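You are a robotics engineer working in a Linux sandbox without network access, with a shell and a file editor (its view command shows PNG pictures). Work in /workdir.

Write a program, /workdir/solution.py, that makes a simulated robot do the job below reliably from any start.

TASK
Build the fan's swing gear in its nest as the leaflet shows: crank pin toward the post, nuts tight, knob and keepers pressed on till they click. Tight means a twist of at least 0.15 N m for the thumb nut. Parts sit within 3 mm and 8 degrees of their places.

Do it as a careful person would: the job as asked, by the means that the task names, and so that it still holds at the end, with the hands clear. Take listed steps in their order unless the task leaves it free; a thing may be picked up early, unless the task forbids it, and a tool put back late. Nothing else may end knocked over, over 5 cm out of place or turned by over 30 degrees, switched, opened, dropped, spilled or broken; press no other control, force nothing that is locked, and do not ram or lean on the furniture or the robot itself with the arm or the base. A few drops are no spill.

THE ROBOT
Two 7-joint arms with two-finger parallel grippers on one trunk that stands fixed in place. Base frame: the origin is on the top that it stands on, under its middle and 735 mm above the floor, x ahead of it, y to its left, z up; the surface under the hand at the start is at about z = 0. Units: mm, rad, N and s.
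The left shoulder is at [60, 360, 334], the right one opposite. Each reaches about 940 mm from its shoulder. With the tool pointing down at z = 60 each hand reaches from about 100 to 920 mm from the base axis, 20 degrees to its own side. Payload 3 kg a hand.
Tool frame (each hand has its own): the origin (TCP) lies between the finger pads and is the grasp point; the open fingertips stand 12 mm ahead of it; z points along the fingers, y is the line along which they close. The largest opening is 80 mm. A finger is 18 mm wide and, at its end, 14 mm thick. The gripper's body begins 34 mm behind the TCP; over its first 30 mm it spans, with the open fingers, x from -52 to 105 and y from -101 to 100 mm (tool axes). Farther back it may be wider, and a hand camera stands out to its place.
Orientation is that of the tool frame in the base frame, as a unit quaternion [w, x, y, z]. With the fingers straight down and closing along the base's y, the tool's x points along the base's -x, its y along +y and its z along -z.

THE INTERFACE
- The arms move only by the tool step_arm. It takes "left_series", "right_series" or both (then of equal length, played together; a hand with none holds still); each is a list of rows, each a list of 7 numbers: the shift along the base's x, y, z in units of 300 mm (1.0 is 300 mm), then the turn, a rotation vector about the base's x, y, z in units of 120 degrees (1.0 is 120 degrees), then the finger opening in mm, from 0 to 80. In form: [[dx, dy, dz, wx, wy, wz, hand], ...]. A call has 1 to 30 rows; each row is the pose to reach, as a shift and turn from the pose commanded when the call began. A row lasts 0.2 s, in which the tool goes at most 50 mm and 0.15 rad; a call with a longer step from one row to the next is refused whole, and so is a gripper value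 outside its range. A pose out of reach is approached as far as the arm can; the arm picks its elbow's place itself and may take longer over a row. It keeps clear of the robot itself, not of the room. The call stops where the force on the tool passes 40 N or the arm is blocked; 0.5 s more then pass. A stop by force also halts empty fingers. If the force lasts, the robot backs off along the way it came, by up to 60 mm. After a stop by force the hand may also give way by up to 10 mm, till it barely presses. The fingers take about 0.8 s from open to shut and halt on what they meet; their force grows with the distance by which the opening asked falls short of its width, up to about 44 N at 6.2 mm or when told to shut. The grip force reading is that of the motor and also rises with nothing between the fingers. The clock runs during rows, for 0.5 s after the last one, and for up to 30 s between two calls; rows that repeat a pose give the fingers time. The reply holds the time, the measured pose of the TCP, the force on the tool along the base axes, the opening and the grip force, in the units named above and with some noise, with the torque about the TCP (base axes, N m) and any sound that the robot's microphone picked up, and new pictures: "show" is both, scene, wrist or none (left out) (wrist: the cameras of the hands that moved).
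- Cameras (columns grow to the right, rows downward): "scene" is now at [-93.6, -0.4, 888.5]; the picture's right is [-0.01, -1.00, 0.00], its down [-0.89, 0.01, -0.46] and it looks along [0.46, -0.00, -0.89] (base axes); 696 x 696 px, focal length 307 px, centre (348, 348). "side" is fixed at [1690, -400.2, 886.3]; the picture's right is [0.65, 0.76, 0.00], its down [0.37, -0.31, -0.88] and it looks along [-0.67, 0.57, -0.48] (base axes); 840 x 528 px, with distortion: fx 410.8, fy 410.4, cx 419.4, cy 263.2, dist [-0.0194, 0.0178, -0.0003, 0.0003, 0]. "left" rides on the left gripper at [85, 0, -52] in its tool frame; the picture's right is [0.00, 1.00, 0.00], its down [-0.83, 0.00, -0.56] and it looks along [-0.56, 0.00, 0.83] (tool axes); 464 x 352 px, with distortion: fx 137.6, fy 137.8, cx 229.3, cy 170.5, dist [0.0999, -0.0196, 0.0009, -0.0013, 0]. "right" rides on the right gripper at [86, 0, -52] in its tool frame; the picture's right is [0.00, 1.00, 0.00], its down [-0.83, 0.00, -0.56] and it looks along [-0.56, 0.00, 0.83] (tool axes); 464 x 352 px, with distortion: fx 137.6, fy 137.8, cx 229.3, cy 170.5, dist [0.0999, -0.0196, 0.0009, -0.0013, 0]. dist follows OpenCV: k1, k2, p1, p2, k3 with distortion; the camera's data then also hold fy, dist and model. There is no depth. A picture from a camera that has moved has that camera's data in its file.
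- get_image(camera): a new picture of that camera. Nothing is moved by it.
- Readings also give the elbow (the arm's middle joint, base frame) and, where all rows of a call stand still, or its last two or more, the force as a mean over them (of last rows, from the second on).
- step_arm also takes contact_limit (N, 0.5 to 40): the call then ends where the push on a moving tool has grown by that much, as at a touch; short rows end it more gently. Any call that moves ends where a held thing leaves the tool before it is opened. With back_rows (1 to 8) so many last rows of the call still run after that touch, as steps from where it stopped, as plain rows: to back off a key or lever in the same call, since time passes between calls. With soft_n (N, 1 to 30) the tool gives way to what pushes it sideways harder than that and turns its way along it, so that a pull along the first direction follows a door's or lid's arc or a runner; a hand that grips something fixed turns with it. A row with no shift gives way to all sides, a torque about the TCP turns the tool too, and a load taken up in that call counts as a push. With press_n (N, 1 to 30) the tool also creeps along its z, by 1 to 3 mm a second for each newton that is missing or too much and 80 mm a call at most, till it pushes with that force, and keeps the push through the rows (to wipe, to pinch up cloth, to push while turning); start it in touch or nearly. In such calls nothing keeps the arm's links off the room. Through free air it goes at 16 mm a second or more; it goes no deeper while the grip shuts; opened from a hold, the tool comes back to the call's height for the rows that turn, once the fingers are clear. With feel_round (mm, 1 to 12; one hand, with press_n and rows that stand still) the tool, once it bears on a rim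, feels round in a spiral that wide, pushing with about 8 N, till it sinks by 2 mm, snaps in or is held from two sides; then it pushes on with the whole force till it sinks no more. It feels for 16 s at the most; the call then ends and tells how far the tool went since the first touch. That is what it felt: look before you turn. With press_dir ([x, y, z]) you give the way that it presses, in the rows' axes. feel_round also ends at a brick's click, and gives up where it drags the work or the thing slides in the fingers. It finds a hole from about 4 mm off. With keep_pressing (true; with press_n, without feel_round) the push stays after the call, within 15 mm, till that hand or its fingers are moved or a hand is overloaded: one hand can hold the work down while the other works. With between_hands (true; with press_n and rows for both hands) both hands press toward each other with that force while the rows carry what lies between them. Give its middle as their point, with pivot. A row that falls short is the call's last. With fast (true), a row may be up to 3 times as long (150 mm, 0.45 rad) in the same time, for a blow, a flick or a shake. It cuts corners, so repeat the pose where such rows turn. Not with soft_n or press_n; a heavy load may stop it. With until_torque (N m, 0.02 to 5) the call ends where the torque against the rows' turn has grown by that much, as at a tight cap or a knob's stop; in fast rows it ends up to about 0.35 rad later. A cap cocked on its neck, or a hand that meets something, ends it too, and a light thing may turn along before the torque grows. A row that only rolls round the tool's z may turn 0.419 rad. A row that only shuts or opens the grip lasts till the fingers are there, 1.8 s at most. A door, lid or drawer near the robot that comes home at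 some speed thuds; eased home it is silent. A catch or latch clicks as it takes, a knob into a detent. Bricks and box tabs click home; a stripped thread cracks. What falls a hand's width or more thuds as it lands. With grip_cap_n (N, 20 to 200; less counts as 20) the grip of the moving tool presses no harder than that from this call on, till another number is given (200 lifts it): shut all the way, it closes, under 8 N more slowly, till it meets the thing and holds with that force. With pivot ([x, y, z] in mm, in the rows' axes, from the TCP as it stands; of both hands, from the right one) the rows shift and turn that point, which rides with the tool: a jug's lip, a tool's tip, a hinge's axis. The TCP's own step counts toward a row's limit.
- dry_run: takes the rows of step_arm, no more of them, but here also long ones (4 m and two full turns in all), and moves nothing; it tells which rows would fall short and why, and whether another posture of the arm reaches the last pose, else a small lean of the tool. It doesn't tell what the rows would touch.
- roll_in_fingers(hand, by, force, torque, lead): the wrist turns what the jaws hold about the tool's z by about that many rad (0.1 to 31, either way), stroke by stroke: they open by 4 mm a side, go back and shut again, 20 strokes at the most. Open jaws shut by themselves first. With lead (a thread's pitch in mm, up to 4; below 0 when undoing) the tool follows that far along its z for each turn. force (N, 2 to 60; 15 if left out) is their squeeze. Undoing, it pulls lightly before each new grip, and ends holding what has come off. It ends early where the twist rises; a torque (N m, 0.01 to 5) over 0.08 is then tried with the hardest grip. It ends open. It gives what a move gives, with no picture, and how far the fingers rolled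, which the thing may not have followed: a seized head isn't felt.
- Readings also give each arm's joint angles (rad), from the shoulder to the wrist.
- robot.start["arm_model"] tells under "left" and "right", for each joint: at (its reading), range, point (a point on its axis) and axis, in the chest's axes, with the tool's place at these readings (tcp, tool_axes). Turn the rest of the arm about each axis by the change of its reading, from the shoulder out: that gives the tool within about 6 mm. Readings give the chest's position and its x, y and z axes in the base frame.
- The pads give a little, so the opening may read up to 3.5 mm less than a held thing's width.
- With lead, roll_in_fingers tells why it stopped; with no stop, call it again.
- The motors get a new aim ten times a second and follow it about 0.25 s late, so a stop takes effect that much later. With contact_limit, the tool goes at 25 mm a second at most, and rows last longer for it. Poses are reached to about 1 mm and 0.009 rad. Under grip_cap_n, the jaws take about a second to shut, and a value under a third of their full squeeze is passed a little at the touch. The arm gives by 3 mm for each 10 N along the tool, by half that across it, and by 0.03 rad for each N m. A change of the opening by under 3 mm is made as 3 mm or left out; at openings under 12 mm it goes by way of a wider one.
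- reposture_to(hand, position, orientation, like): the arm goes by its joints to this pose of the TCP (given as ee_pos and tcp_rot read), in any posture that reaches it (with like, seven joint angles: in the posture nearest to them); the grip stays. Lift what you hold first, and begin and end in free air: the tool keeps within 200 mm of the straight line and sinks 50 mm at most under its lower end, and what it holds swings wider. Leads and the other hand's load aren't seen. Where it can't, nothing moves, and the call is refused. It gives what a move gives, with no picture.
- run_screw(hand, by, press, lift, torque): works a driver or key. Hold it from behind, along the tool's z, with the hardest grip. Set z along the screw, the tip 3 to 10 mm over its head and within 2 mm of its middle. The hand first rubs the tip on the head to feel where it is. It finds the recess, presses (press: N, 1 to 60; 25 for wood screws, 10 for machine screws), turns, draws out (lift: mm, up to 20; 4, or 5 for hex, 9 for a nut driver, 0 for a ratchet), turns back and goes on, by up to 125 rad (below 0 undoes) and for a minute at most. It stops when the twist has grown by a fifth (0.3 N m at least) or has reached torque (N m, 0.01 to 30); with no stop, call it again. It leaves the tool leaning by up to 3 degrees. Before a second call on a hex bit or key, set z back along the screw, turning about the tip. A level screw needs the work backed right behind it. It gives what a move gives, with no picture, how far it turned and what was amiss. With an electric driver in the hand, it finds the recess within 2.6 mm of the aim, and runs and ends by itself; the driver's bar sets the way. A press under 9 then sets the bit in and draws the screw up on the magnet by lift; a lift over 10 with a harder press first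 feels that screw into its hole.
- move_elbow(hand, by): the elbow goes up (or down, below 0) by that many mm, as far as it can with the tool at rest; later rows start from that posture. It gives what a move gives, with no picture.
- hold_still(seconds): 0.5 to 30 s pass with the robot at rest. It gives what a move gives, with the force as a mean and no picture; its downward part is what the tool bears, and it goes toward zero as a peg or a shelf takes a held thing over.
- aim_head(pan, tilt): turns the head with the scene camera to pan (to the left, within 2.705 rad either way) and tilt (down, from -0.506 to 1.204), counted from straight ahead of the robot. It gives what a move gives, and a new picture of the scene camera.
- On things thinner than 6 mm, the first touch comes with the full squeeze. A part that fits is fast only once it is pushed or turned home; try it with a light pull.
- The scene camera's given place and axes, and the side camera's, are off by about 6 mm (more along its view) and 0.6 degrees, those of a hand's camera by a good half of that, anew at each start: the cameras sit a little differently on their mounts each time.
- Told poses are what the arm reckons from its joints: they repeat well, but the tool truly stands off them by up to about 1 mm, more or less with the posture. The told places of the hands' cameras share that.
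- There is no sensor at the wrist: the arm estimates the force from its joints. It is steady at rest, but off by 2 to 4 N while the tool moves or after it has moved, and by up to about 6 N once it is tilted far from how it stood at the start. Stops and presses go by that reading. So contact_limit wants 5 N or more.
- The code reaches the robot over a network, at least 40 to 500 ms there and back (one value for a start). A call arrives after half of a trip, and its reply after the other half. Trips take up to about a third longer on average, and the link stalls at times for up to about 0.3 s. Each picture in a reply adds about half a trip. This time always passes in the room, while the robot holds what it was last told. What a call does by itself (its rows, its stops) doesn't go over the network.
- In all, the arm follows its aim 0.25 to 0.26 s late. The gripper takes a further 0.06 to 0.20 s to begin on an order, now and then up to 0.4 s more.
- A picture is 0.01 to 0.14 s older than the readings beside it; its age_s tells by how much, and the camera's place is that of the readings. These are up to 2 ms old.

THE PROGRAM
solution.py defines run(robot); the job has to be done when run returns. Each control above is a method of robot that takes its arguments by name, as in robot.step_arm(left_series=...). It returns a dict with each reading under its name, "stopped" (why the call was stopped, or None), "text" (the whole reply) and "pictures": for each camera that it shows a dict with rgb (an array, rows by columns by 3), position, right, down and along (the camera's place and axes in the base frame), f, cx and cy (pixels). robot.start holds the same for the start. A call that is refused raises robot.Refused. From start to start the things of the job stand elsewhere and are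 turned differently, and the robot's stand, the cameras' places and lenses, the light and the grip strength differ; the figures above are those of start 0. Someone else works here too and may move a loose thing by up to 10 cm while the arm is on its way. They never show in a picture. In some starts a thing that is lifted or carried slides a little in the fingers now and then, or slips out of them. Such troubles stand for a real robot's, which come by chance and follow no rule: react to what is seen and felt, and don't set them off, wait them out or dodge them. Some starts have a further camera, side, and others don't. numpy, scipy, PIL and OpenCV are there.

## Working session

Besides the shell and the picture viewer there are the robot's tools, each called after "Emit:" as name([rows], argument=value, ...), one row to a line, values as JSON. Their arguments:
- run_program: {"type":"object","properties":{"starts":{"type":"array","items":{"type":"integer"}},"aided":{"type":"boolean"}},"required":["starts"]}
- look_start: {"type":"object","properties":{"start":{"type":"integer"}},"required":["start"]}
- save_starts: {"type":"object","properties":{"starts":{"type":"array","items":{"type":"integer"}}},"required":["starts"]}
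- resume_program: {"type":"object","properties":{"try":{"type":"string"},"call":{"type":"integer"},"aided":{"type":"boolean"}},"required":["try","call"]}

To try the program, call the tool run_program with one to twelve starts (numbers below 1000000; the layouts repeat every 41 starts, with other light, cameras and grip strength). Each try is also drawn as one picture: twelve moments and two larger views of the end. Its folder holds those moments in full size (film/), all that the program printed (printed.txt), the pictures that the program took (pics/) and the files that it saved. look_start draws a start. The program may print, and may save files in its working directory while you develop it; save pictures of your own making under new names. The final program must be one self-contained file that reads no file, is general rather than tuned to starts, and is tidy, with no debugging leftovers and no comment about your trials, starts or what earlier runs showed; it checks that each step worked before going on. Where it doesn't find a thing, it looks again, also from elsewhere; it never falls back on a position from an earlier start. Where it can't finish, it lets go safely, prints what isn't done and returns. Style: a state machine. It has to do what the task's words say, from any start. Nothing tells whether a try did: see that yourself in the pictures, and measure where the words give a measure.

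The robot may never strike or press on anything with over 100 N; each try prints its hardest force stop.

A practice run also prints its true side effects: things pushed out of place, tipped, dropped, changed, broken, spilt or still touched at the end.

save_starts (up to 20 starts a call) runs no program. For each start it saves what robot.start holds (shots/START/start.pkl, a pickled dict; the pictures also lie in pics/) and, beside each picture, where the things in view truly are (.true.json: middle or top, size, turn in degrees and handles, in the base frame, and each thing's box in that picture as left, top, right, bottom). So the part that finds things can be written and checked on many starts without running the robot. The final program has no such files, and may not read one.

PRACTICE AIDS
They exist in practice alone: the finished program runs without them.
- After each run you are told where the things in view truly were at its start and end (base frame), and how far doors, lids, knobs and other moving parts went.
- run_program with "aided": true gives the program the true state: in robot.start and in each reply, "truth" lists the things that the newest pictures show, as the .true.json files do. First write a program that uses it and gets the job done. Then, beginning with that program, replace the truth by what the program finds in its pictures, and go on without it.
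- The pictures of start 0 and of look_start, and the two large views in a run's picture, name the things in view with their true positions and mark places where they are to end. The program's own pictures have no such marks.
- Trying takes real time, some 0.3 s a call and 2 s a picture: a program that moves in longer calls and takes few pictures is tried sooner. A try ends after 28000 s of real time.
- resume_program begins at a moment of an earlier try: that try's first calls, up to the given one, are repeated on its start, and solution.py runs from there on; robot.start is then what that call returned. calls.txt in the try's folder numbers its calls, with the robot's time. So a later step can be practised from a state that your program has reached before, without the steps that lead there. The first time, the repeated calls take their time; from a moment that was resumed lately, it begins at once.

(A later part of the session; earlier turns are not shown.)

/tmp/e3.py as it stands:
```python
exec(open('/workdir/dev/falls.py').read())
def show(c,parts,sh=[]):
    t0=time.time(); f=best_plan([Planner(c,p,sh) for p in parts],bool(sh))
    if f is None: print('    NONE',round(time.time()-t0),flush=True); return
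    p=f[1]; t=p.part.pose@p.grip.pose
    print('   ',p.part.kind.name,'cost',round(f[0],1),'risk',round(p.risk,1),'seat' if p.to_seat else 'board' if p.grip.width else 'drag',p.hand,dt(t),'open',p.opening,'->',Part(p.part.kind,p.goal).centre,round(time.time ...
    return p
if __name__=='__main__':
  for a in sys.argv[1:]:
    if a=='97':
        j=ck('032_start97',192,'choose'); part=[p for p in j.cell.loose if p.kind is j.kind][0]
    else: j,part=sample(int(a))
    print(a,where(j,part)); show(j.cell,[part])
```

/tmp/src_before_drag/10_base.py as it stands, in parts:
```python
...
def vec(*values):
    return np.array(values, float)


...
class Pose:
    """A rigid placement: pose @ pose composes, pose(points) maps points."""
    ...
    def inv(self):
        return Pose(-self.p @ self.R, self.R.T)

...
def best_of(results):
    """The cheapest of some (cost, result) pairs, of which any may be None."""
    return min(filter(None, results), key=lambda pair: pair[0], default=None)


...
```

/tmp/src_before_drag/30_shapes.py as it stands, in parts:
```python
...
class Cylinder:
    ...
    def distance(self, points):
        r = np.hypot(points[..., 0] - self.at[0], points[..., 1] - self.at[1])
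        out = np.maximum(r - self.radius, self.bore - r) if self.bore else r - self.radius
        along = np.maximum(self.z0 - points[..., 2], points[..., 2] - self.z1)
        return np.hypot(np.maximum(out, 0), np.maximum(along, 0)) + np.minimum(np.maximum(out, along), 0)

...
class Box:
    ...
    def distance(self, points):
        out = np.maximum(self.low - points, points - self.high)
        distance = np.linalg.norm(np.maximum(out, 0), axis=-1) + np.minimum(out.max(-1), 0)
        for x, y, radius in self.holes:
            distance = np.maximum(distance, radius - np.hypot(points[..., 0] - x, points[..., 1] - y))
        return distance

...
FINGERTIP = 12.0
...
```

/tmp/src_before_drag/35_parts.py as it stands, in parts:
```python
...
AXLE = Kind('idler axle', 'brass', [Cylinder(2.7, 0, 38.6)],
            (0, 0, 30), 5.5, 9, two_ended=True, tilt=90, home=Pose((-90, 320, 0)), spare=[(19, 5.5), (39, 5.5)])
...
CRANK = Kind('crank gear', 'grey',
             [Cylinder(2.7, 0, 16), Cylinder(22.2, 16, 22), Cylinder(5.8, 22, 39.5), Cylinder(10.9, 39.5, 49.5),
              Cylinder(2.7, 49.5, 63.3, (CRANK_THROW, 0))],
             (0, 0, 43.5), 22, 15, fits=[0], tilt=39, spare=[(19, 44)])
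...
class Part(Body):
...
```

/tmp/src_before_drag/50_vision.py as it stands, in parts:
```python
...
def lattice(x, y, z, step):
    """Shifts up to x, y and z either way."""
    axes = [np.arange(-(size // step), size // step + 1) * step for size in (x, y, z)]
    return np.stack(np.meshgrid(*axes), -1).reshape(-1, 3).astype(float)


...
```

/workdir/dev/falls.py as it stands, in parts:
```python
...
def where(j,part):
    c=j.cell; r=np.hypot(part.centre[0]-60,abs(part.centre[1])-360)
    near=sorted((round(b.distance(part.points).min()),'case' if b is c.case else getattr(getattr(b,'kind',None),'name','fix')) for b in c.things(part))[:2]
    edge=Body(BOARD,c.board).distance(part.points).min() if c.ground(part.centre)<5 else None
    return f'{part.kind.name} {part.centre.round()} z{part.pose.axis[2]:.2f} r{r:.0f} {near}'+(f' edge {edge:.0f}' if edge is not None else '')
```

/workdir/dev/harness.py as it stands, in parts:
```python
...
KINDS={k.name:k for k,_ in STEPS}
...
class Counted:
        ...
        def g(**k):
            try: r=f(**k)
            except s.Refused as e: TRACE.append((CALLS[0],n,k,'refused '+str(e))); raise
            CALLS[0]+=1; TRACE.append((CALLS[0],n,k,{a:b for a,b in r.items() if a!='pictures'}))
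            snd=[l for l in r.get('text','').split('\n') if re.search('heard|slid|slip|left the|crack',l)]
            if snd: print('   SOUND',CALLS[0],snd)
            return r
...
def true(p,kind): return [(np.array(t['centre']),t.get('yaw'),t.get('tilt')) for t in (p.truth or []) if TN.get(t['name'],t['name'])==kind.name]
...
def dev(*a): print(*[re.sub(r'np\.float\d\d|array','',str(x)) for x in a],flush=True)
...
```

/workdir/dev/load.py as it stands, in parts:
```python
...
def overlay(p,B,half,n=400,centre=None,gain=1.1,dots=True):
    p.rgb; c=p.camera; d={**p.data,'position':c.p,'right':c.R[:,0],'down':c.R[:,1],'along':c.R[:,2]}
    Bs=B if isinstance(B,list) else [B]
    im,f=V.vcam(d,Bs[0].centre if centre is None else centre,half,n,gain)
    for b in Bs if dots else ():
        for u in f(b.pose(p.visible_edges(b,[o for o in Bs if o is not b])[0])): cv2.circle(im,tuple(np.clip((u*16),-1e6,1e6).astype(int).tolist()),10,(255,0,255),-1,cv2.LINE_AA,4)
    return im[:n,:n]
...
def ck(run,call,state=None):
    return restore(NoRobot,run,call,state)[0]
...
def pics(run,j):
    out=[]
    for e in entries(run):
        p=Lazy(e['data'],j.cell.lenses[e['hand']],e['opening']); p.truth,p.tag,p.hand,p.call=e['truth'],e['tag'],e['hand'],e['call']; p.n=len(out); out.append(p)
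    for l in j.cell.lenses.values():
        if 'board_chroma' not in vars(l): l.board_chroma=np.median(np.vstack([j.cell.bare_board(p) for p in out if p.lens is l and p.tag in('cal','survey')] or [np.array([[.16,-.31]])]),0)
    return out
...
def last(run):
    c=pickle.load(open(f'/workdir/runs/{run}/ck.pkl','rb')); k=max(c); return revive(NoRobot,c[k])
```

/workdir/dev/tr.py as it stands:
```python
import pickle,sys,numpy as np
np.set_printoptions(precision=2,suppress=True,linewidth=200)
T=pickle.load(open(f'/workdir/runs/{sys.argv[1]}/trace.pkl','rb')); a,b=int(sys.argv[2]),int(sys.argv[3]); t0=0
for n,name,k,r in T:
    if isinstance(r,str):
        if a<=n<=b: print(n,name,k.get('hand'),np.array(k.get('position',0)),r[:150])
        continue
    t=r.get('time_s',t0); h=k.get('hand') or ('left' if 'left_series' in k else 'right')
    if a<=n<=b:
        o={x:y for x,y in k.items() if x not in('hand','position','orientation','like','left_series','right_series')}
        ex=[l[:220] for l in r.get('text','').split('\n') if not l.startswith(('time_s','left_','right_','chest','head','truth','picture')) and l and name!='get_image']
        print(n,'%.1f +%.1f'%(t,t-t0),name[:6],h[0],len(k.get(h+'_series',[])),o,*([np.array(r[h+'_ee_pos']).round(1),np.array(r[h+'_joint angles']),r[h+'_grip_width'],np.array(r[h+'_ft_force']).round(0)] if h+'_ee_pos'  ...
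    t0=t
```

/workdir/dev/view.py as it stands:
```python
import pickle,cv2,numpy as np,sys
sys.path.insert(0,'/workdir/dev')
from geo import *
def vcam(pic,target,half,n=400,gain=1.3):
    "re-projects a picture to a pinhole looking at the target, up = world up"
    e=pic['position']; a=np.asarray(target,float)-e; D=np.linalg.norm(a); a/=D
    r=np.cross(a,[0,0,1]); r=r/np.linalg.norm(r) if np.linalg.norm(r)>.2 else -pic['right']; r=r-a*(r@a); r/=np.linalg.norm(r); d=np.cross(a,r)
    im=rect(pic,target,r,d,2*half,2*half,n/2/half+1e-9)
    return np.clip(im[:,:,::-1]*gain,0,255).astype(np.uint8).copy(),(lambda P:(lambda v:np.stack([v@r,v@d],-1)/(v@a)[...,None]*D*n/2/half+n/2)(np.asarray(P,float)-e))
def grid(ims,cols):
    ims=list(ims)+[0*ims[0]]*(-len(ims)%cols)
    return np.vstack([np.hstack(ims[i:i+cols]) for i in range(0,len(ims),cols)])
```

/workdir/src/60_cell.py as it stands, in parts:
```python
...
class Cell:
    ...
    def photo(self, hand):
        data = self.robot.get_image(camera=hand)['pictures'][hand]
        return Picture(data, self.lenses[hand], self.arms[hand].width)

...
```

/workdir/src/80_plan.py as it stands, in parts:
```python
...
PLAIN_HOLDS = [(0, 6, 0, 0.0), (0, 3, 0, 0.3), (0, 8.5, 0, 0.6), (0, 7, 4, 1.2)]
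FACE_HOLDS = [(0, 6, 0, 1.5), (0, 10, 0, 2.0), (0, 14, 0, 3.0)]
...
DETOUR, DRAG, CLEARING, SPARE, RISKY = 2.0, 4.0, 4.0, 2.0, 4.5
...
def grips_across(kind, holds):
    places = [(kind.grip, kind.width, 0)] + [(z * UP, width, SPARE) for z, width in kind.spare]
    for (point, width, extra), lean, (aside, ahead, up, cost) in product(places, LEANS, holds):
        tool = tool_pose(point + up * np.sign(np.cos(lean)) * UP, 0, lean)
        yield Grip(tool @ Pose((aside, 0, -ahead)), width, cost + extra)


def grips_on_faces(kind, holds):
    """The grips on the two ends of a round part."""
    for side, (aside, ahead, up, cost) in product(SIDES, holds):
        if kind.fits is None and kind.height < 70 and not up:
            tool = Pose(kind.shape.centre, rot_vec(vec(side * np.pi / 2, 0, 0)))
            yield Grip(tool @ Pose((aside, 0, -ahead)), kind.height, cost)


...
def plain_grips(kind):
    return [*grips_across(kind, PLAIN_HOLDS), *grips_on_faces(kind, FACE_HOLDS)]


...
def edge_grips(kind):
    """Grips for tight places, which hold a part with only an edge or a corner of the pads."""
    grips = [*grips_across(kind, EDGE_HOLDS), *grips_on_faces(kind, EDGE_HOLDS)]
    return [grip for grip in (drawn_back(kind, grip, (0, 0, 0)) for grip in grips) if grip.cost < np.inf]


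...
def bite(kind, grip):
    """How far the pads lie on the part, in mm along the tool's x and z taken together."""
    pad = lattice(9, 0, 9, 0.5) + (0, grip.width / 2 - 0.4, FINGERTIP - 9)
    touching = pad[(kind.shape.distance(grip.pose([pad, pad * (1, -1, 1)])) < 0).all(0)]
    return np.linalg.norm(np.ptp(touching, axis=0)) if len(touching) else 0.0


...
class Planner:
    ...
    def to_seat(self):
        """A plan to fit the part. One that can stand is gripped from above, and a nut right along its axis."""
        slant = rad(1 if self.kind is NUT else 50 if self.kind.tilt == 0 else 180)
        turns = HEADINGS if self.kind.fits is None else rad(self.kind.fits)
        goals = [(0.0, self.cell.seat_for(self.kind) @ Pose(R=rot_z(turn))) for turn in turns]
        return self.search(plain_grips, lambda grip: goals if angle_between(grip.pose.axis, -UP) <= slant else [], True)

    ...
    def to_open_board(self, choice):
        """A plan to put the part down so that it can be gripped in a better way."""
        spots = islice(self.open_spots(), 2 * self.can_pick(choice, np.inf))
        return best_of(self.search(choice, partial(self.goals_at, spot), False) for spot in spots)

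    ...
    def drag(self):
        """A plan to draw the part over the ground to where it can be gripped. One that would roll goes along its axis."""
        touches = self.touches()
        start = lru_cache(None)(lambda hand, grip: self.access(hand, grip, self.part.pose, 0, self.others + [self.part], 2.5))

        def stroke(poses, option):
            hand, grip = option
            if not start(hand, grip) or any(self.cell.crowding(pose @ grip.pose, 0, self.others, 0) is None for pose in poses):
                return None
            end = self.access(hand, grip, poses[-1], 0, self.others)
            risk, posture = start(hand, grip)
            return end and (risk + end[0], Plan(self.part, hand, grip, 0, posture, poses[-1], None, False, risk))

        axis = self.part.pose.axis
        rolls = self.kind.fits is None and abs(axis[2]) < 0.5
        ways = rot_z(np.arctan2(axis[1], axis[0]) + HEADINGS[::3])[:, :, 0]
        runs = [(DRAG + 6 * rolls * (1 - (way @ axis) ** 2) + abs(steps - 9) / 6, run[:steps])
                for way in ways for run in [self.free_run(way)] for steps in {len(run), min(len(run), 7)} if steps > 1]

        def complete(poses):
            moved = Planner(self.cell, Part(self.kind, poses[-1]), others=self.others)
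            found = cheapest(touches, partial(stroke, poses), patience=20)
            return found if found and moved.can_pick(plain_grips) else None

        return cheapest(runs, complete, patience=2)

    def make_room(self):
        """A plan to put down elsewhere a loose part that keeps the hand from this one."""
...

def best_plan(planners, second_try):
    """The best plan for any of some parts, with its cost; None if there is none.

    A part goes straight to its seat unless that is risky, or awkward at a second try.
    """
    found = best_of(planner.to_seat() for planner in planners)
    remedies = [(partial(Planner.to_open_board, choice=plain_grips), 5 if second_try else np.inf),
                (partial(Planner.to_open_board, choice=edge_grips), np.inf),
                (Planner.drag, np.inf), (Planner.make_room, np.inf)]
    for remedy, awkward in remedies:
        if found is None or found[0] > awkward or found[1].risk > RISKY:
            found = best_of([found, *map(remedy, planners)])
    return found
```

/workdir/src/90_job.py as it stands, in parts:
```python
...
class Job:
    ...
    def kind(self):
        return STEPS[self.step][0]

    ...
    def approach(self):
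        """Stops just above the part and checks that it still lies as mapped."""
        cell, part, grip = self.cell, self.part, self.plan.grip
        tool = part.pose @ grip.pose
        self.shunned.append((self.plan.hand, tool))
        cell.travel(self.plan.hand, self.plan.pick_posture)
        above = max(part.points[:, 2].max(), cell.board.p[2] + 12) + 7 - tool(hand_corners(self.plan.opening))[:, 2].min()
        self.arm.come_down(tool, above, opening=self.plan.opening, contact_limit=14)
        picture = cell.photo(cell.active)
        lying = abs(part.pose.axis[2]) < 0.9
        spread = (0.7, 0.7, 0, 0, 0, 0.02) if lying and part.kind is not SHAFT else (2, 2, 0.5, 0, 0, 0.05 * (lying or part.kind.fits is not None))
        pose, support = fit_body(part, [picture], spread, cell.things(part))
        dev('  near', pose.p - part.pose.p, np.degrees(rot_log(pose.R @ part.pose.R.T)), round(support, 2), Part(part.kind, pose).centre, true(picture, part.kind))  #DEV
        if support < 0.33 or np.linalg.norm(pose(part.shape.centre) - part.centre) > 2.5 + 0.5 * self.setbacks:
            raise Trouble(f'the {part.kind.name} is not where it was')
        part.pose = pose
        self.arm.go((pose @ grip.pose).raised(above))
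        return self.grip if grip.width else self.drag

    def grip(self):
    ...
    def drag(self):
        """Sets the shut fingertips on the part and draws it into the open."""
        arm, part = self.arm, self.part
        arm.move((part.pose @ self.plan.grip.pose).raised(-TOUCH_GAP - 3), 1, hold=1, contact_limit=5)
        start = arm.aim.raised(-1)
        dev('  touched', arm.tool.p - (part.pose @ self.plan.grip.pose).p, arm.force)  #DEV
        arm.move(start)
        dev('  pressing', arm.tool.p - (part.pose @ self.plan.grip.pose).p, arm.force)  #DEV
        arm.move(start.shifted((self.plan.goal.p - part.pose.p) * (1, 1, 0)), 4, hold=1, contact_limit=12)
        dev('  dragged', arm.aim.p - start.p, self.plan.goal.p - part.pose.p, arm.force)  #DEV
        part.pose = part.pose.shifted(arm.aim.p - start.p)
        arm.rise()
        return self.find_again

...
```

Emit:
resume_program(try="032_start97", call=192, aided=true)

```text
start 97: the program ran to its end; ended at 857 s after 132 calls; force stops 0; side effects: none; picture: runs/033_start97/film.png
truly, at the start (base frame, mm): worm shaft middle [295.0, 70.0, 26.0], turned -90.0 degrees; clutch spindle middle [270.0, 150.0, 44.0], turned -90.0 degrees; idler gear middle [314.0, 245.0, 23.0], turned 109.0 degrees; crank gear middle [324.0, 153.0, 44.0], turned -123.0 degrees; worm gear middle [487.0, -165.0, 20.0], turned -125.0 degrees; gear case lid middle [471.0, -379.0, 23.0], turned -8.0 degrees; swing link middle [335.0, -300.0, 23.0], turned -90.0 degrees; thumb nut middle [178.0, -288.0, 12.0], turned 90.0 degrees; thumb nut middle [240.0, -518.0, 19.0], turned 16.0 degrees; pull knob middle [212.0, -471.0, 21.0], turned 51.0 degrees; link keeper middle [367.0, -526.0, 8.0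], turned 3.0 degrees; link keeper middle [367.0, -411.0, 18.0], turned -4.0 degrees; swing gear leaflet middle [632.0, -100.0, 133.0], turned -90.0 degrees; gear case middle [360.0, -118.0, 45.0], turned -90.0 degrees; swing gear board middle [360.0, -100.0, 14.0], turned -90.0 degrees
truly, at the end (base frame, mm): worm shaft middle [354.0, -49.0, 33.0], turned -90.0 degrees; clutch spindle middle [270.0, 150.0, 44.0], turned -90.0 degrees; idler axle middle [332.0, 161.0, 15.0], turned 65.0 degrees; idler gear middle [314.0, 245.0, 23.0], turned 109.0 degrees; crank gear middle [326.0, 89.0, 28.0], turned 132.0 degrees; worm gear middle [487.0, -165.0, 20.0], turned -125.0 degrees; gear case lid middle [471.0, -379.0, 23.0], turned -8.0 degrees; swing link middle [335.0, -300.0, 23.0], turned -90.0 degrees; thumb nut middle [178.0, -288.0, 12.0], turned 90.0 degrees; thumb nut middle [240.0, -518.0, 19.0], turned 16.0 degrees; pull knob middle [212.0, -471.0, 21.0], turned 51.0 degrees
step 1 t 857 cpu 169 ['1 the idler axle is not where it was', '1 no grip on the idler axle', '1 no grip on the idler axle', '1 no grip on the idler axle', '1 the right arm did not get through: stopped in ro', '1 the fingers do not hold the idler axle', 'gave up']
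```

```bash
cd /workdir; cat runs/033_start97/dev.txt | cut -c1-220
```

```text
[192] t=452 cpu=1 pic=0 step 1 idler axle: choose
  plan 16.73 False risk 5.6 right [305.84 186.84  34.9 ] yaw 40 lean 40 -> [332.64 209.35  34.9 ] yaw 40 lean 40
[192] t=452 cpu=27 pic=0 step 1 idler axle: approach
  near [0. 0. 0.] [0. 0. 0.] 0.0 [317.21 180.32  14.63] []
  TROUBLE 1 the idler axle is not where it was
[197] t=489 cpu=27 pic=1 step 1 idler axle: recover
[199] t=493 cpu=27 pic=1 step 1 idler axle: survey
  sighting idler axle [303.96 184.62  16.93] 0.56
  inspect idler axle [303.96 186.27  16.93] 0.52
  inspect idler axle [303.96 186.27  16.93] 0.49
  fit idler axle [318.14 181.79  14.23] [-0.93  0.37  0.  ] 69 [2.73 0.6  0.68] [(([318., 181.,  15.]), -111.0, 90)]
[211] t=512 cpu=30 pic=4 step 1 idler axle: choose
  plan 8.43 False risk 1.5 right [304.14 188.79  31.93] yaw 80 lean -0 -> [363.47 197.73  31.93] yaw 80 lean -0
[211] t=512 cpu=53 pic=4 step 1 idler axle: approach
  near [ 0.11 -0.24  0.  ] [ 0.   -0.    0.16] 0.78 [318.22 181.5   14.63] [(([318., 181.,  15.]), -111.0, 90)]
[217] t=549 cpu=53 pic=5 step 1 idler axle: drag
  touched [-0.2   0.14 -1.63] [-2.2 -1.   1.6]
  pressing [-0.    0.24 -1.63] [-1.8 -1.1  3.8]
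  dragged [3.2 1.8 0.8] [59.22  9.17  0.  ] [-1.1 -0.4  3.1]
[221] t=557 cpu=53 pic=5 step 1 idler axle: find_again
  inspect idler axle [324.72 178.35  16.93] 0.46
  inspect idler axle [324.72 178.35  16.93] 0.47
  fit idler axle [320.61 179.14  14.64] [-0.92  0.39  0.  ] 67 [2.52 0.6  0.61] [(([320., 179.,  15.]), -111.0, 90)]
[229] t=570 cpu=55 pic=7 step 1 idler axle: survey
[229] t=570 cpu=55 pic=7 step 1 idler axle: choose
  TROUBLE 1 no grip on the idler axle
[229] t=570 cpu=67 pic=7 step 1 idler axle: recover
[231] t=585 cpu=67 pic=7 step 1 idler axle: survey
  sighting idler axle [307.56 183.32  16.93] 0.57
  inspect idler axle [305.91 184.97  16.93] 0.52
  inspect idler axle [307.56 184.97  16.93] 0.47
  fit idler axle [317.58 179.3   12.28] [-0.94  0.33  0.  ] -109 [1.78 0.38 0.59] [(([320., 179.,  15.]), -111.0, 90)]
[242] t=605 cpu=69 pic=10 step 1 idler axle: choose
  TROUBLE 1 no grip on the idler axle
[242] t=605 cpu=81 pic=10 step 1 idler axle: recover
[244] t=620 cpu=81 pic=10 step 1 idler axle: survey
  sighting idler axle [306.46 184.42  16.93] 0.58
  inspect idler axle [304.81 184.42  16.93] 0.53
  inspect idler axle [306.46 184.42  16.93] 0.47
  fit idler axle [318.13 179.02  12.18] [-0.94  0.33  0.  ] -109 [1.79 0.38 0.54] [(([320., 179.,  15.]), -111.0, 90)]
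[255] t=640 cpu=84 pic=13 step 1 idler axle: choose
  TROUBLE 1 no grip on the idler axle
[255] t=640 cpu=96 pic=13 step 1 idler axle: recover
[257] t=655 cpu=96 pic=13 step 1 idler axle: survey
  sighting idler axle [313.76 179.92  16.93] 0.56
  inspect idler axle [305.51 184.87  16.93] 0.49
  inspect idler axle [305.51 186.52  16.93] 0.46
  fit idler axle [320.08 180.65  13.  ] [-0.93  0.37  0.  ] -112 [1.89 0.38 0.62] [(([320., 179.,  15.]), -111.0, 90)]
[268] t=677 cpu=99 pic=16 step 1 idler axle: choose
  plan 15.5 False risk 4.7 right [306.08 187.65  31.93] yaw 80 lean 0 -> [365.43 196.46  31.93] yaw 80 lean 0
[268] t=677 cpu=123 pic=16 step 1 idler axle: approach
  near [0.41 0.2  0.  ] [ 0.  -0.  -0.3] 0.77 [320.53 180.95  14.63] [(([320., 179.,  15.]), -111.0, 90)]
[274] t=715 cpu=123 pic=17 step 1 idler axle: drag
  touched [ 0.13  0.38 -1.53] [-0.5  0.  -0.9]
  pressing [-0.07  0.08 -1.53] [-2.1  1.2  1.3]
  dragged [58.94  8.6   0.  ] [58.94  8.6   0.  ] [-2.6 -0.1 -1.5]
[278] t=727 cpu=123 pic=17 step 1 idler axle: find_again
  inspect idler axle [349.78 173.06  16.93] 0.34
  inspect idler axle [318.43 184.61  16.93] 0.35
  fit idler axle [332.71 179.41  13.79] [ 0.94 -0.35  0.  ] -111 [2.6  0.56 0.73] [(([333., 179.,  15.]), -111.0, 90)]
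[286] t=738 cpu=125 pic=19 step 1 idler axle: survey
[286] t=738 cpu=125 pic=19 step 1 idler axle: choose
  plan 6.79 False risk 0.5 right [334.4  183.9   27.78] yaw -111 lean -20 -> [440.76 200.73  28.63] yaw 90 lean -0
[286] t=738 cpu=146 pic=19 step 1 idler axle: approach
  near [0.07 0.16 0.  ] [-0.   -0.   -0.09] 0.46 [332.78 179.55  14.63] [(([333., 179.,  15.]), -111.0, 90)]
[292] t=776 cpu=146 pic=20 step 1 idler axle: grip
  width 37.8 [0.3 0.  1.6] [-0.17 -0.43  0.42]
  in hand TRUE [(([-1.81,  0.59, -0.29]), (-111.0, 90))]
[295] t=780 cpu=146 pic=21 step 1 idler axle: carry
   SOUND 296 ['stopped in row 2 (right hand): the held thing left the tool; the commanded pose is now the measured one']
  TROUBLE 1 the right arm did not get through: stopped in row 2 (right hand): the held thing left the tool; the commanded pose is now the measured one
[296] t=781 cpu=146 pic=21 step 1 idler axle: recover
[299] t=785 cpu=146 pic=21 step 1 idler axle: survey
  sighting idler axle [323.76 182.92  16.93] 0.45
  inspect idler axle [323.76 182.92  16.93] 0.56
  inspect idler axle [325.41 182.92  16.93] 0.52
  fit idler axle [338.35 177.74  13.06] [ 0.9  -0.44  0.01] 156 [1.85 0.53 0.61] [(([338., 177.,  15.]), -113.0, 90)]
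[311] t=808 cpu=149 pic=24 step 1 idler axle: choose
  plan 6.9 False risk 1.1 left [339.43 179.92  28.41] yaw -116 lean -10 -> [440.76 200.73  28.63] yaw -90 lean 0
[311] t=808 cpu=169 pic=24 step 1 idler axle: approach
  near [ 0.04 -0.24  0.  ] [ 0.    0.   -0.33] 0.47 [338.34 177.4   14.63] [(([338., 177.,  15.]), -113.0, 90)]
[317] t=845 cpu=169 pic=25 step 1 idler axle: grip
  width 0.0 [ 1.  -0.8  1.4] [-0.03  0.02  0.19]
  TROUBLE 1 the fingers do not hold the idler axle
  TROUBLE gave up
Not done: idler axle, clutch spindle, idler gear, crank gear, worm gear, clutch spring, lid, thumb nut, thumb nut, link, pull knob, keeper, keeper
```

View /workdir/runs/033_start97/film.png

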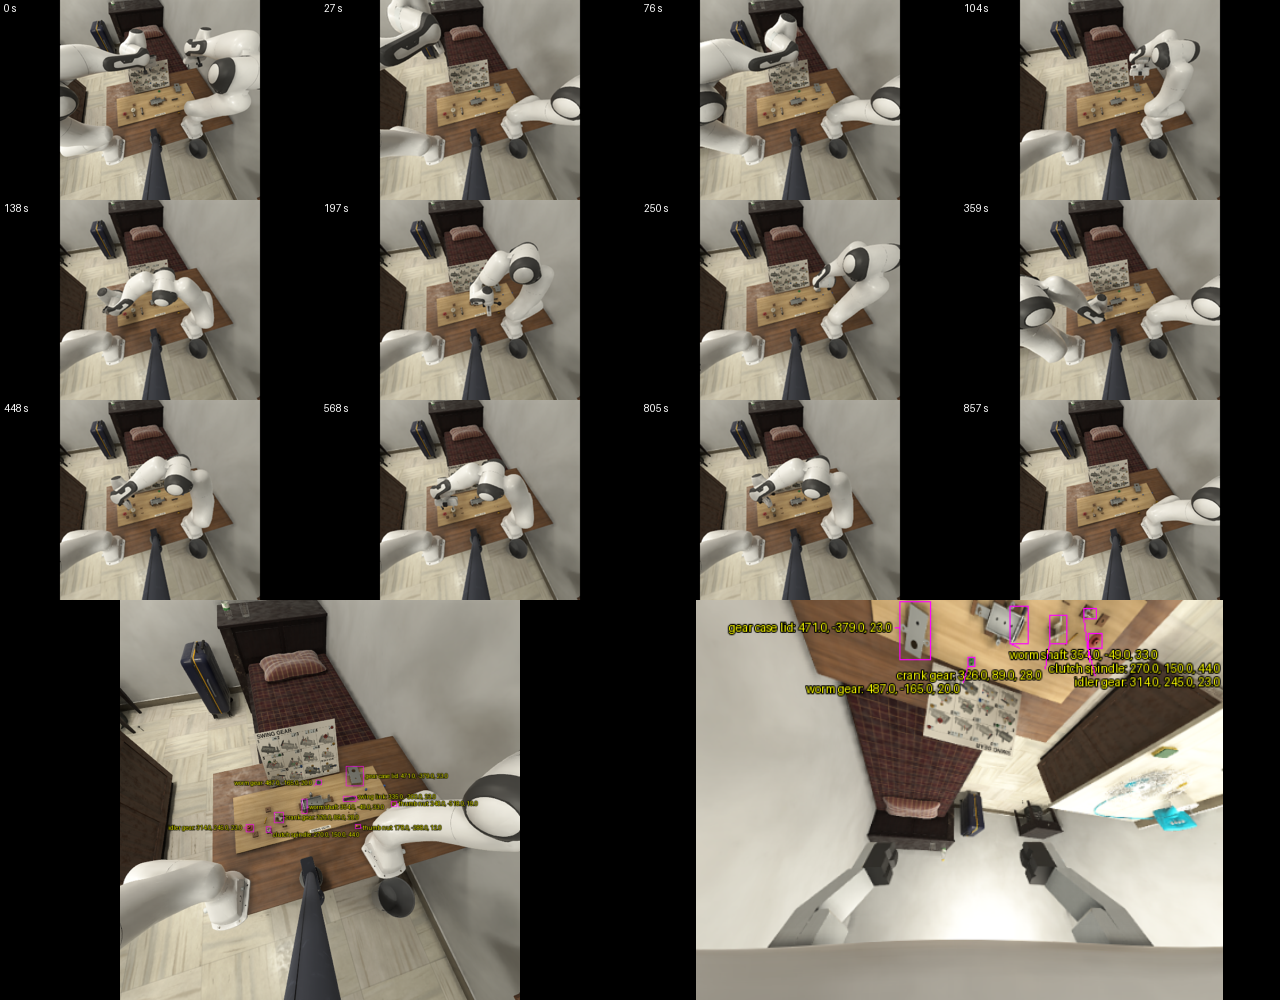

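```bash
cd /workdir; cat > /tmp/g1.py <<'E'
exec(open('/workdir/dev/load.py').read())
j=last('033_start97'); P=pics('033_start97',j)
for p in P: print(p.n,p.call,p.tag,[(t[0],t[1:]) for t in true(p,CRANK)],[(t[0],t[1:]) for t in true(p,AXLE)])
ims=[]
for n in (0,2,4,16,19,20,22,24):
    p=P[n]; ims.append(overlay(p,Part(AXLE,Pose((322,172,25))),55,400,centre=vec(322,172,25),dots=False))
cv2.imwrite('/tmp/v.png',np.vstack([np.hstack(ims[:4]),np.hstack(ims[4:])]))
E
python3 /tmp/g1.py; python3 dev/tr.py 033_start97 217 221 | cut -c1-260;  python3 dev/tr.py 033_start97 292 299 | cut -c1-260
```

```text
0 197 1 approach [(array([324., 153.,  44.]), (-123.0, 0))] []
1 203 1 survey [(array([325., 152.,  44.]), (-123.0, 0))] [(array([318., 181.,  15.]), (-111.0, 90))]
2 206 1 survey [(array([325., 152.,  44.]), (-123.0, 0))] [(array([318., 181.,  15.]), (-111.0, 90))]
3 211 1 survey [(array([325., 152.,  44.]), (-123.0, 0))] [(array([318., 181.,  15.]), (-111.0, 90))]
4 216 1 approach [(array([325., 152.,  44.]), (-123.0, 0))] [(array([318., 181.,  15.]), (-111.0, 90))]
5 224 1 find_again [(array([325., 152.,  44.]), (-123.0, 0))] [(array([320., 179.,  15.]), (-111.0, 90))]
6 229 1 find_again [(array([325., 152.,  44.]), (-123.0, 0))] [(array([320., 179.,  15.]), (-111.0, 90))]
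7 234 1 survey [(array([325., 152.,  44.]), (-123.0, 0))] [(array([320., 179.,  15.]), (-111.0, 90))]
8 237 1 survey [(array([325., 152.,  44.]), (-123.0, 0))] [(array([320., 179.,  15.]), (-111.0, 90))]
9 242 1 survey [(array([325., 152.,  44.]), (-123.0, 0))] [(array([320., 179.,  15.]), (-111.0, 90))]
10 247 1 survey [(array([325., 152.,  44.]), (-123.0, 0))] [(array([320., 179.,  15.]), (-111.0, 90))]
11 250 1 survey [(array([325., 152.,  44.]), (-123.0, 0))] [(array([320., 179.,  15.]), (-111.0, 90))]
12 255 1 survey [(array([325., 152.,  44.]), (-123.0, 0))] [(array([320., 179.,  15.]), (-111.0, 90))]
13 260 1 survey [(array([325., 152.,  44.]), (-123.0, 0))] [(array([320., 179.,  15.]), (-111.0, 90))]
14 263 1 survey [(array([325., 152.,  44.]), (-123.0, 0))] [(array([320., 179.,  15.]), (-111.0, 90))]
15 268 1 survey [(array([325., 152.,  44.]), (-123.0, 0))] [(array([320., 179.,  15.]), (-111.0, 90))]
16 273 1 approach [(array([325., 152.,  44.]), (-123.0, 0))] [(array([320., 179.,  15.]), (-111.0, 90))]
17 281 1 find_again [(array([325., 152.,  44.]), (-123.0, 0))] [(array([333., 179.,  15.]), (-111.0, 90))]
18 286 1 find_again [(array([325., 152.,  44.]), (-123.0, 0))] [(array([333., 179.,  15.]), (-111.0, 90))]
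19 291 1 approach [(array([325., 152.,  44.]), (-123.0, 0))] [(array([333., 179.,  15.]), (-111.0, 90))]
20 295 1 grip [(array([325., 152.,  44.]), (-123.0, 0))] [(array([333., 179.,  15.]), (-111.0, 90))]
21 303 1 survey [(array([325., 152.,  44.]), (-123.0, 0))] [(array([338., 177.,  15.]), (-113.0, 90))]
22 306 1 survey [(array([325., 152.,  44.]), (-123.0, 0))] [(array([338., 177.,  15.]), (-113.0, 90))]
23 311 1 survey [(array([325., 152.,  44.]), (-123.0, 0))] [(array([338., 177.,  15.]), (-113.0, 90))]
24 316 1 approach [(array([325., 152.,  44.]), (-123.0, 0))] [(array([338., 177.,  15.]), (-113.0, 90))]
217 548.8 +1.6 step_a r 1 {} [304.1 188.9  43.2] [ 1.09  0.62  0.07  2.   -0.08  0.53 -0.19] 0.0 [-1. -0. -0.] right joints allow a turn about the tool's z of: [2.793, -4.014]
218 553.0 +4.2 step_a r 19 {'contact_limit': 5} [304.  188.6  30.3] [ 1.09  0.65  0.06  1.99 -0.08  0.5  -0.19] 0.0 [-2. -1.  2.] right joints allow a turn about the tool's z of: [2.793, -4.014] stopped in row 17 (right hand): the force on the tool changed by 
219 554.1 +1.1 step_a r 1 {} [304.2 188.7  30.3] [ 1.09  0.65  0.06  1.99 -0.08  0.5  -0.19] 0.0 [-2. -1.  4.] right joints allow a turn about the tool's z of: [2.793, -4.014]
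220 555.5 +1.4 step_a r 16 {'contact_limit': 12} [307.2 190.4  30.1] [ 1.08  0.66  0.07  1.98 -0.09  0.51 -0.19] 0.0 [-1. -0.  3.] right joints allow a turn about the tool's z of: [2.793, -4.014] stopped in row 3 (right hand): the force on the tool changed by 
221 557.2 +1.7 step_a r 4 {} [307.4 188.9 111.1] [ 1.06  0.48  0.09  2.02 -0.07  0.65 -0.2 ] 0.0 [ 0.  0. -0.] right joints allow a turn about the tool's z of: [2.793, -4.014]
292 775.9 +1.6 step_a r 1 {} [334.4 183.5  45.6] [ 1.1   0.77  0.01  1.64 -0.05  1.07 -3.21] 50.0 [-3.  0.  1.] right joints allow a turn about the tool's z of: [5.061, -0.873]
293 777.7 +1.8 step_a r 5 {'contact_limit': 10} [334.3 183.6  28.2] [ 1.1   0.81  0.01  1.63 -0.05  1.05 -3.21] 50.0 [0. 0. 2.] right joints allow a turn about the tool's z of: [4.887, -0.873]
294 779.7 +2.0 step_a r 1 {} [334.3 183.6  28.2] [ 1.1   0.81  0.01  1.63 -0.05  1.05 -3.21] 37.8 [0. 0. 2.] right joints allow a turn about the tool's z of: [4.887, -0.873]
295 779.7 +0.0 get_im r 0 {'camera': 'right'}
296 781.2 +1.5 step_a r 4 {} [334.5 184.2  55.5] [ 1.12  0.76 -0.01  1.64 -0.03  1.09 -3.22] 8.2 [-0.  1.  0.] right joints allow a turn about the tool's z of: [5.236, -0.873] stopped in row 2 (right hand): the held thing left the tool; the commanded pose is n
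297 782.7 +1.5 step_a r 1 {} [334.5 184.   55.3] [ 1.12  0.76 -0.01  1.64 -0.03  1.09 -3.22] 44.7 [-1.  1. -0.] right joints allow a turn about the tool's z of: [5.236, -0.873]
298 784.0 +1.3 step_a r 1 {} [334.5 184.   55.2] [ 1.12  0.76 -0.01  1.64 -0.03  1.09 -3.22] 52.7 [-1.  1. -0.] right joints allow a turn about the tool's z of: [5.236, -0.873]
299 785.4 +1.4 step_a r 3 {} [334.2 184.2 115.1] [ 1.11  0.65  0.01  1.66 -0.04  1.18 -3.22] 52.7 [-1. -0. -0.] right joints allow a turn about the tool's z of: [5.585, -0.524]
```

View /tmp/v.png

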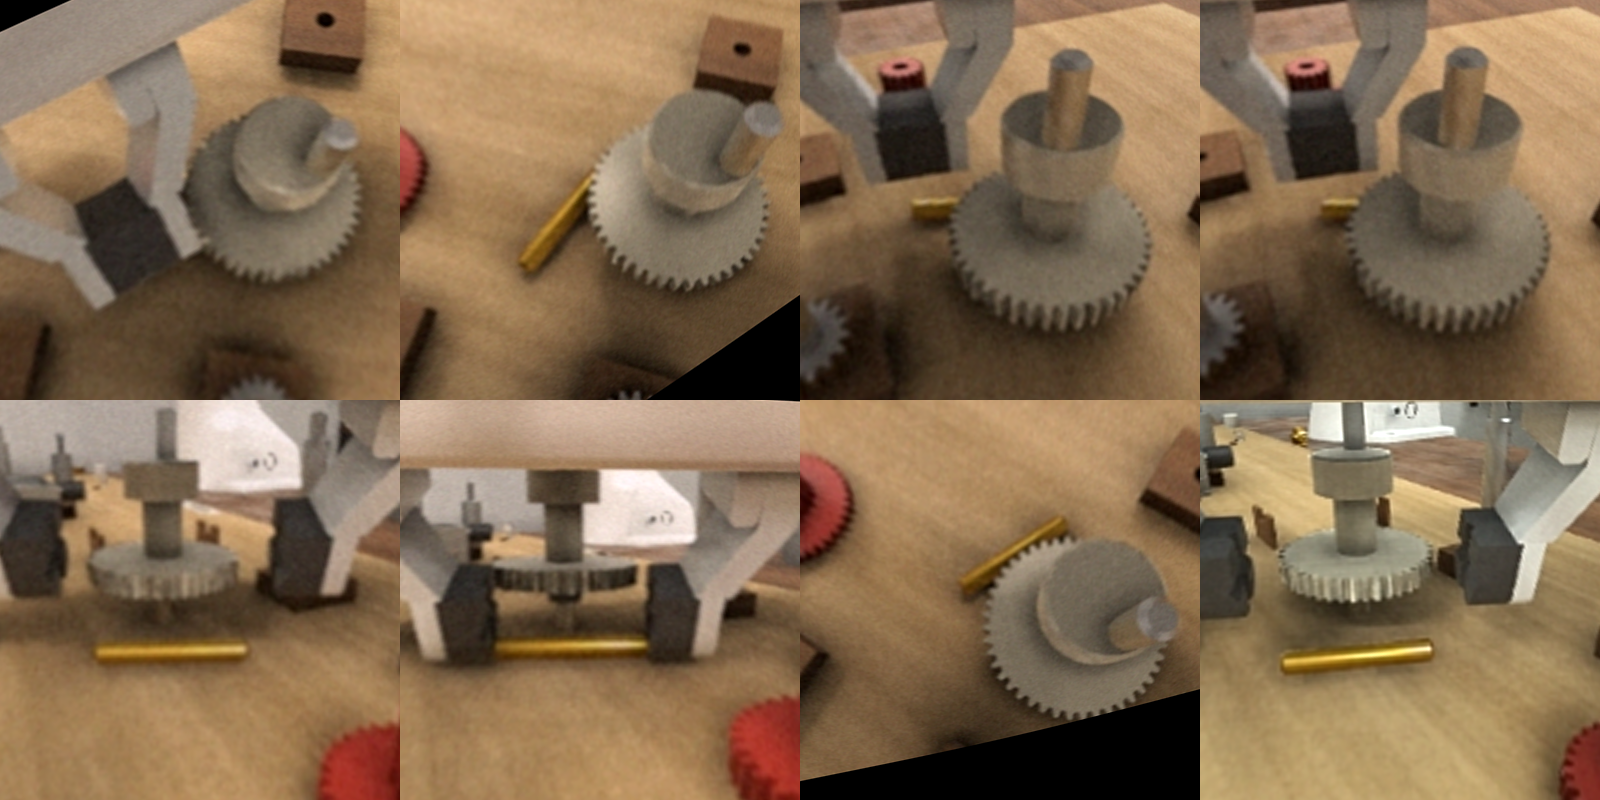

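```bash
cd /workdir; python3 - <<'E'
import pickle
T=pickle.load(open('runs/033_start97/trace.pkl','rb'))
for t in T:
    if t[0] in (218,220,275,277,318,319,320): print(t[0],t[1],{k:(len(v) if 'series' in k else v) for k,v in t[2].items()},t[3]['stopped'],t[3]['right_ft_force'],t[3]['right_ee_pos'],t[3]['left_ee_pos'],t[3]['left_grip_width'],t[3].get('heard'))
E
grep -n "def fingertips" -B3 -A32 src/20_kin.py
```

```text
218 step_arm {'right_series': 19, 'contact_limit': 5} stopped in row 17 (right hand): the force on the tool changed by as much as was asked; the commanded pose now lies on the row's line, as far along as the tool got [-2.2, -1.0, 1.6] [304.0, 188.6, 30.3] [346.2, 271.8, 804.6] 79.8 None
220 step_arm {'right_series': 16, 'contact_limit': 12} stopped in row 3 (right hand): the force on the tool changed by as much as was asked; the commanded pose now lies on the row's line, as far along as the tool got [-1.1, -0.4, 3.1] [307.2, 190.4, 30.1] [346.2, 271.8, 804.6] 79.8 None
275 step_arm {'right_series': 19, 'contact_limit': 5} stopped in row 18 (right hand): the force on the tool changed by as much as was asked; the commanded pose now lies on the row's line, as far along as the tool got [-0.5, 0.0, -0.9] [306.7, 188.4, 30.4] [346.2, 271.9, 804.6] 79.8 None
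277 step_arm {'right_series': 16, 'contact_limit': 12} None [-2.6, -0.1, -1.5] [365.6, 196.3, 29.0] [346.2, 271.8, 804.6] 79.8 None
318 step_arm {'left_series': 5, 'contact_limit': 10} None [-1.1, -0.1, -0.9] [345.9, -271.6, 804.3] [339.8, 179.7, 28.6] 49.8 None
319 step_arm {'left_series': 1} None [-0.8, 0.7, -1.4] [345.9, -271.6, 804.3] [339.4, 179.6, 28.6] 0.0 None
320 step_arm {'left_series': 1} None [-0.8, 1.0, -1.3] [345.9, -271.7, 804.3] [339.4, 179.6, 28.6] 8.0 None
```

```bash
cd /workdir; python3 - <<'E'
p='src/80_plan.py'; s=open(p).read()
s=s.replace('''    return [*grips_across(kind, PLAIN_HOLDS), *grips_on_faces(kind, FACE_HOLDS)]
''','''    return [*grips_across(kind, PLAIN_HOLDS), *filter(partial(bite, kind), grips_on_faces(kind, FACE_HOLDS))]
''')
s=s.replace('''    """How far the pads lie on the part, in mm along the tool's x and z taken together."""
    pad = lattice(9, 0, 9, 0.5) + (0, grip.width / 2 - 0.4, FINGERTIP - 9)
    touching = pad[(kind.shape.distance(grip.pose([pad, pad * (1, -1, 1)])) < 0).all(0)]
    return np.linalg.norm(np.ptp(touching, axis=0)) if len(touching) else 0.0
''','''    """How long the patch is in which the pads lie on the part; 0 if it keeps to their very rims."""
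    pad = lattice(9, 0, 9, 0.5)
    points = pad + (0, grip.width / 2 - 0.4, FINGERTIP - 9)
    touching = pad[(kind.shape.distance(grip.pose([points, points * (1, -1, 1)])) < 0).all(0)]
    return np.linalg.norm(np.ptp(touching, axis=0)) if (np.abs(touching).max(1) <= 7).any() else 0.0
''')
s=s.replace('''        runs = [(DRAG + 6 * rolls * (1 - (way @ axis) ** 2) + abs(steps - 9) / 6, run[:steps])''','''        runs = [(DRAG + rolls * (12 - 8 * (way @ axis) ** 2) + abs(steps - 9) / 6, run[:steps])''')
s=s[:s.index("def best_plan")]+'''def best_plan(planners, second_try):
    """The best plan for any of some parts, with its cost; None if there is none.

    A part goes straight to its seat unless that is risky, or awkward at a second try.
    """
    found = best_of(planner.to_seat() for planner in planners)
    if found is None or found[1].risk > RISKY or second_try and found[0] > 5:
        found = best_of([found, *(planner.to_open_board(plain_grips) for planner in planners)])
    if found is None or found[1].risk > RISKY:
        for planner in planners:
            found = best_of([found, planner.to_open_board(edge_grips), planner.drag(), planner.make_room()])
    return found
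'''
open(p,'w').write(s)
p='src/90_job.py'; s=open(p).read()
s=s.replace('''        picture = cell.photo(cell.active)
        lying = abs''','''        if grip.width == 0:
            return self.drag
        picture = cell.photo(cell.active)
        lying = abs''')
s=s.replace("        return self.grip if grip.width else self.drag\n","        return self.grip\n")
s=s.replace("4, hold=1, contact_limit=12)\n        dev('  dragged'","4, hold=1, contact_limit=16)\n        dev('  dragged'")
open(p,'w').write(s)
E
cat > /tmp/h1.py <<'E'
exec(open('/workdir/dev/load.py').read())
for k in KINDS.values():
    print(k.name,[(round(-g.pose.inv()(k.shape.centre)[2],1),round(bite(k,g),1)) for g in grips_on_faces(k,FACE_HOLDS)][:3],len(edge_grips(k)), 'plain min bite',round(min(bite(k,g) for g in grips_across(k,PLAIN_HOLDS)),1))
E
python3 /tmp/h1.py; cat > /tmp/e4.py <<'E'
exec(open('/tmp/e3.py').read().split("if __name__")[0])
for run,call in (('029_start41',552),('029_start13',569),('029_start17',425),('028_start10',294)):
    j=ck(run,call,'choose'); c=j.cell; parts=[p for p in c.loose if p.kind is j.kind]; print(run,[where(j,p) for p in parts])
    show(c,parts)
E
(timeout 500 python3 /tmp/e4.py > /tmp/o1 2>&1 & timeout 500 python3 /tmp/e3.py 97 162 583 > /tmp/o2 2>&1; wait); cat /tmp/o1 /tmp/o2
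```

```text
worm shaft [] 4139 plain min bite 7.2
idler axle [(np.float64(-6.0), np.float64(7.1)), (np.float64(-10.0), np.float64(6.7)), (np.float64(-14.0), 0.0)] 5767 plain min bite 0.0
clutch spindle [(np.float64(-6.0), np.float64(7.1)), (np.float64(-10.0), np.float64(6.7)), (np.float64(-14.0), 0.0)] 7824 plain min bite 3.6
idler gear [(np.float64(-6.0), np.float64(21.3)), (np.float64(-10.0), np.float64(18.9)), (np.float64(-14.0), np.float64(16.2))] 3716 plain min bite 7.1
crank gear [] 3675 plain min bite 6.7
worm gear [(np.float64(-6.0), np.float64(20.2)), (np.float64(-10.0), np.float64(17.8)), (np.float64(-14.0), np.float64(15.0))] 3528 plain min bite 5.6
clutch spring [(np.float64(-6.0), np.float64(17.0)), (np.float64(-10.0), np.float64(14.4)), (np.float64(-14.0), np.float64(11.7))] 1701 plain min bite 3.9
lid [] 2123 plain min bite 20.4
thumb nut [(np.float64(-6.0), np.float64(15.9)), (np.float64(-10.0), np.float64(13.6)), (np.float64(-14.0), np.float64(11.7))] 1856 plain min bite 9.2
link [] 1663 plain min bite 0.0
pull knob [(np.float64(-6.0), np.float64(23.8)), (np.float64(-10.0), np.float64(21.4)), (np.float64(-14.0), np.float64(19.5))] 1992 plain min bite 7.4
keeper [(np.float64(-6.0), np.float64(17.3)), (np.float64(-10.0), np.float64(14.8)), (np.float64(-14.0), np.float64(12.6))] 1871 plain min bite 6.0
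029_start41 ["pull knob [ 205. -384.    9.] z1.00 r147 [(111, 'keeper'), (233, 'fix')] edge 5"]
    pull knob cost 6.2 risk 1.6 seat left [ 207.65 -383.8    27.93] yaw -170 lean -30 open 31 -> [360.43  82.56  78.36] 5 s
029_start13 ["keeper [ 390. -377.    6.] z1.00 r331 [(201, 'fix'), (278, 'fix')] edge 1"]
    keeper cost 4.7 risk 0.6 board right [ 390.14 -384.53   13.91] yaw 90 lean 0 open 24 -> [ 459.75 -250.     17.71] 16 s
029_start17 ["thumb nut [ 176. -394.    7.] z-1.00 r121 [(66, 'pull knob'), (141, 'keeper')] edge 11"]
    NONE 17
028_start10 ["thumb nut [ 253. -401.   18.] z1.00 r197 [(45, 'pull knob'), (105, 'keeper')]", "thumb nut [ 260. -163.   21.] z-0.97 r281 [(0, 'fix'), (55, 'clutch spring')]"]
    thumb nut cost 2.2 risk 1.9 seat right [ 252.74 -401.15   26.86] yaw 130 lean 0 open 36 -> [400.83   0.03  66.36] 4 s
97 idler axle [317. 180.  15.] z0.00 r314 [(11, 'crank gear'), (25, 'fix')]
    crank gear cost 8.3 risk 0.3 board right [326.09 154.83  60.97] yaw 40 lean 22 open 33 -> [440.76 200.73  38.68] 68 s
162 idler axle [232. 376.  15.] z0.00 r173 [(15, 'fix'), (16, 'crank gear')]
    crank gear cost 9.1 risk 0.5 board left [272.92 399.61  60.19] yaw -2 lean 37 open 33 -> [411.04 360.    38.67] 50 s
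583 idler axle [186. 337.  15.] z0.00 r128 [(13, 'fix'), (24, 'clutch spindle')]
    clutch spindle cost 12.0 risk 0.4 board right [224.17 298.32  58.17] yaw 150 lean -45 open 19 -> [219.65 -49.55  22.49] 36 s
```

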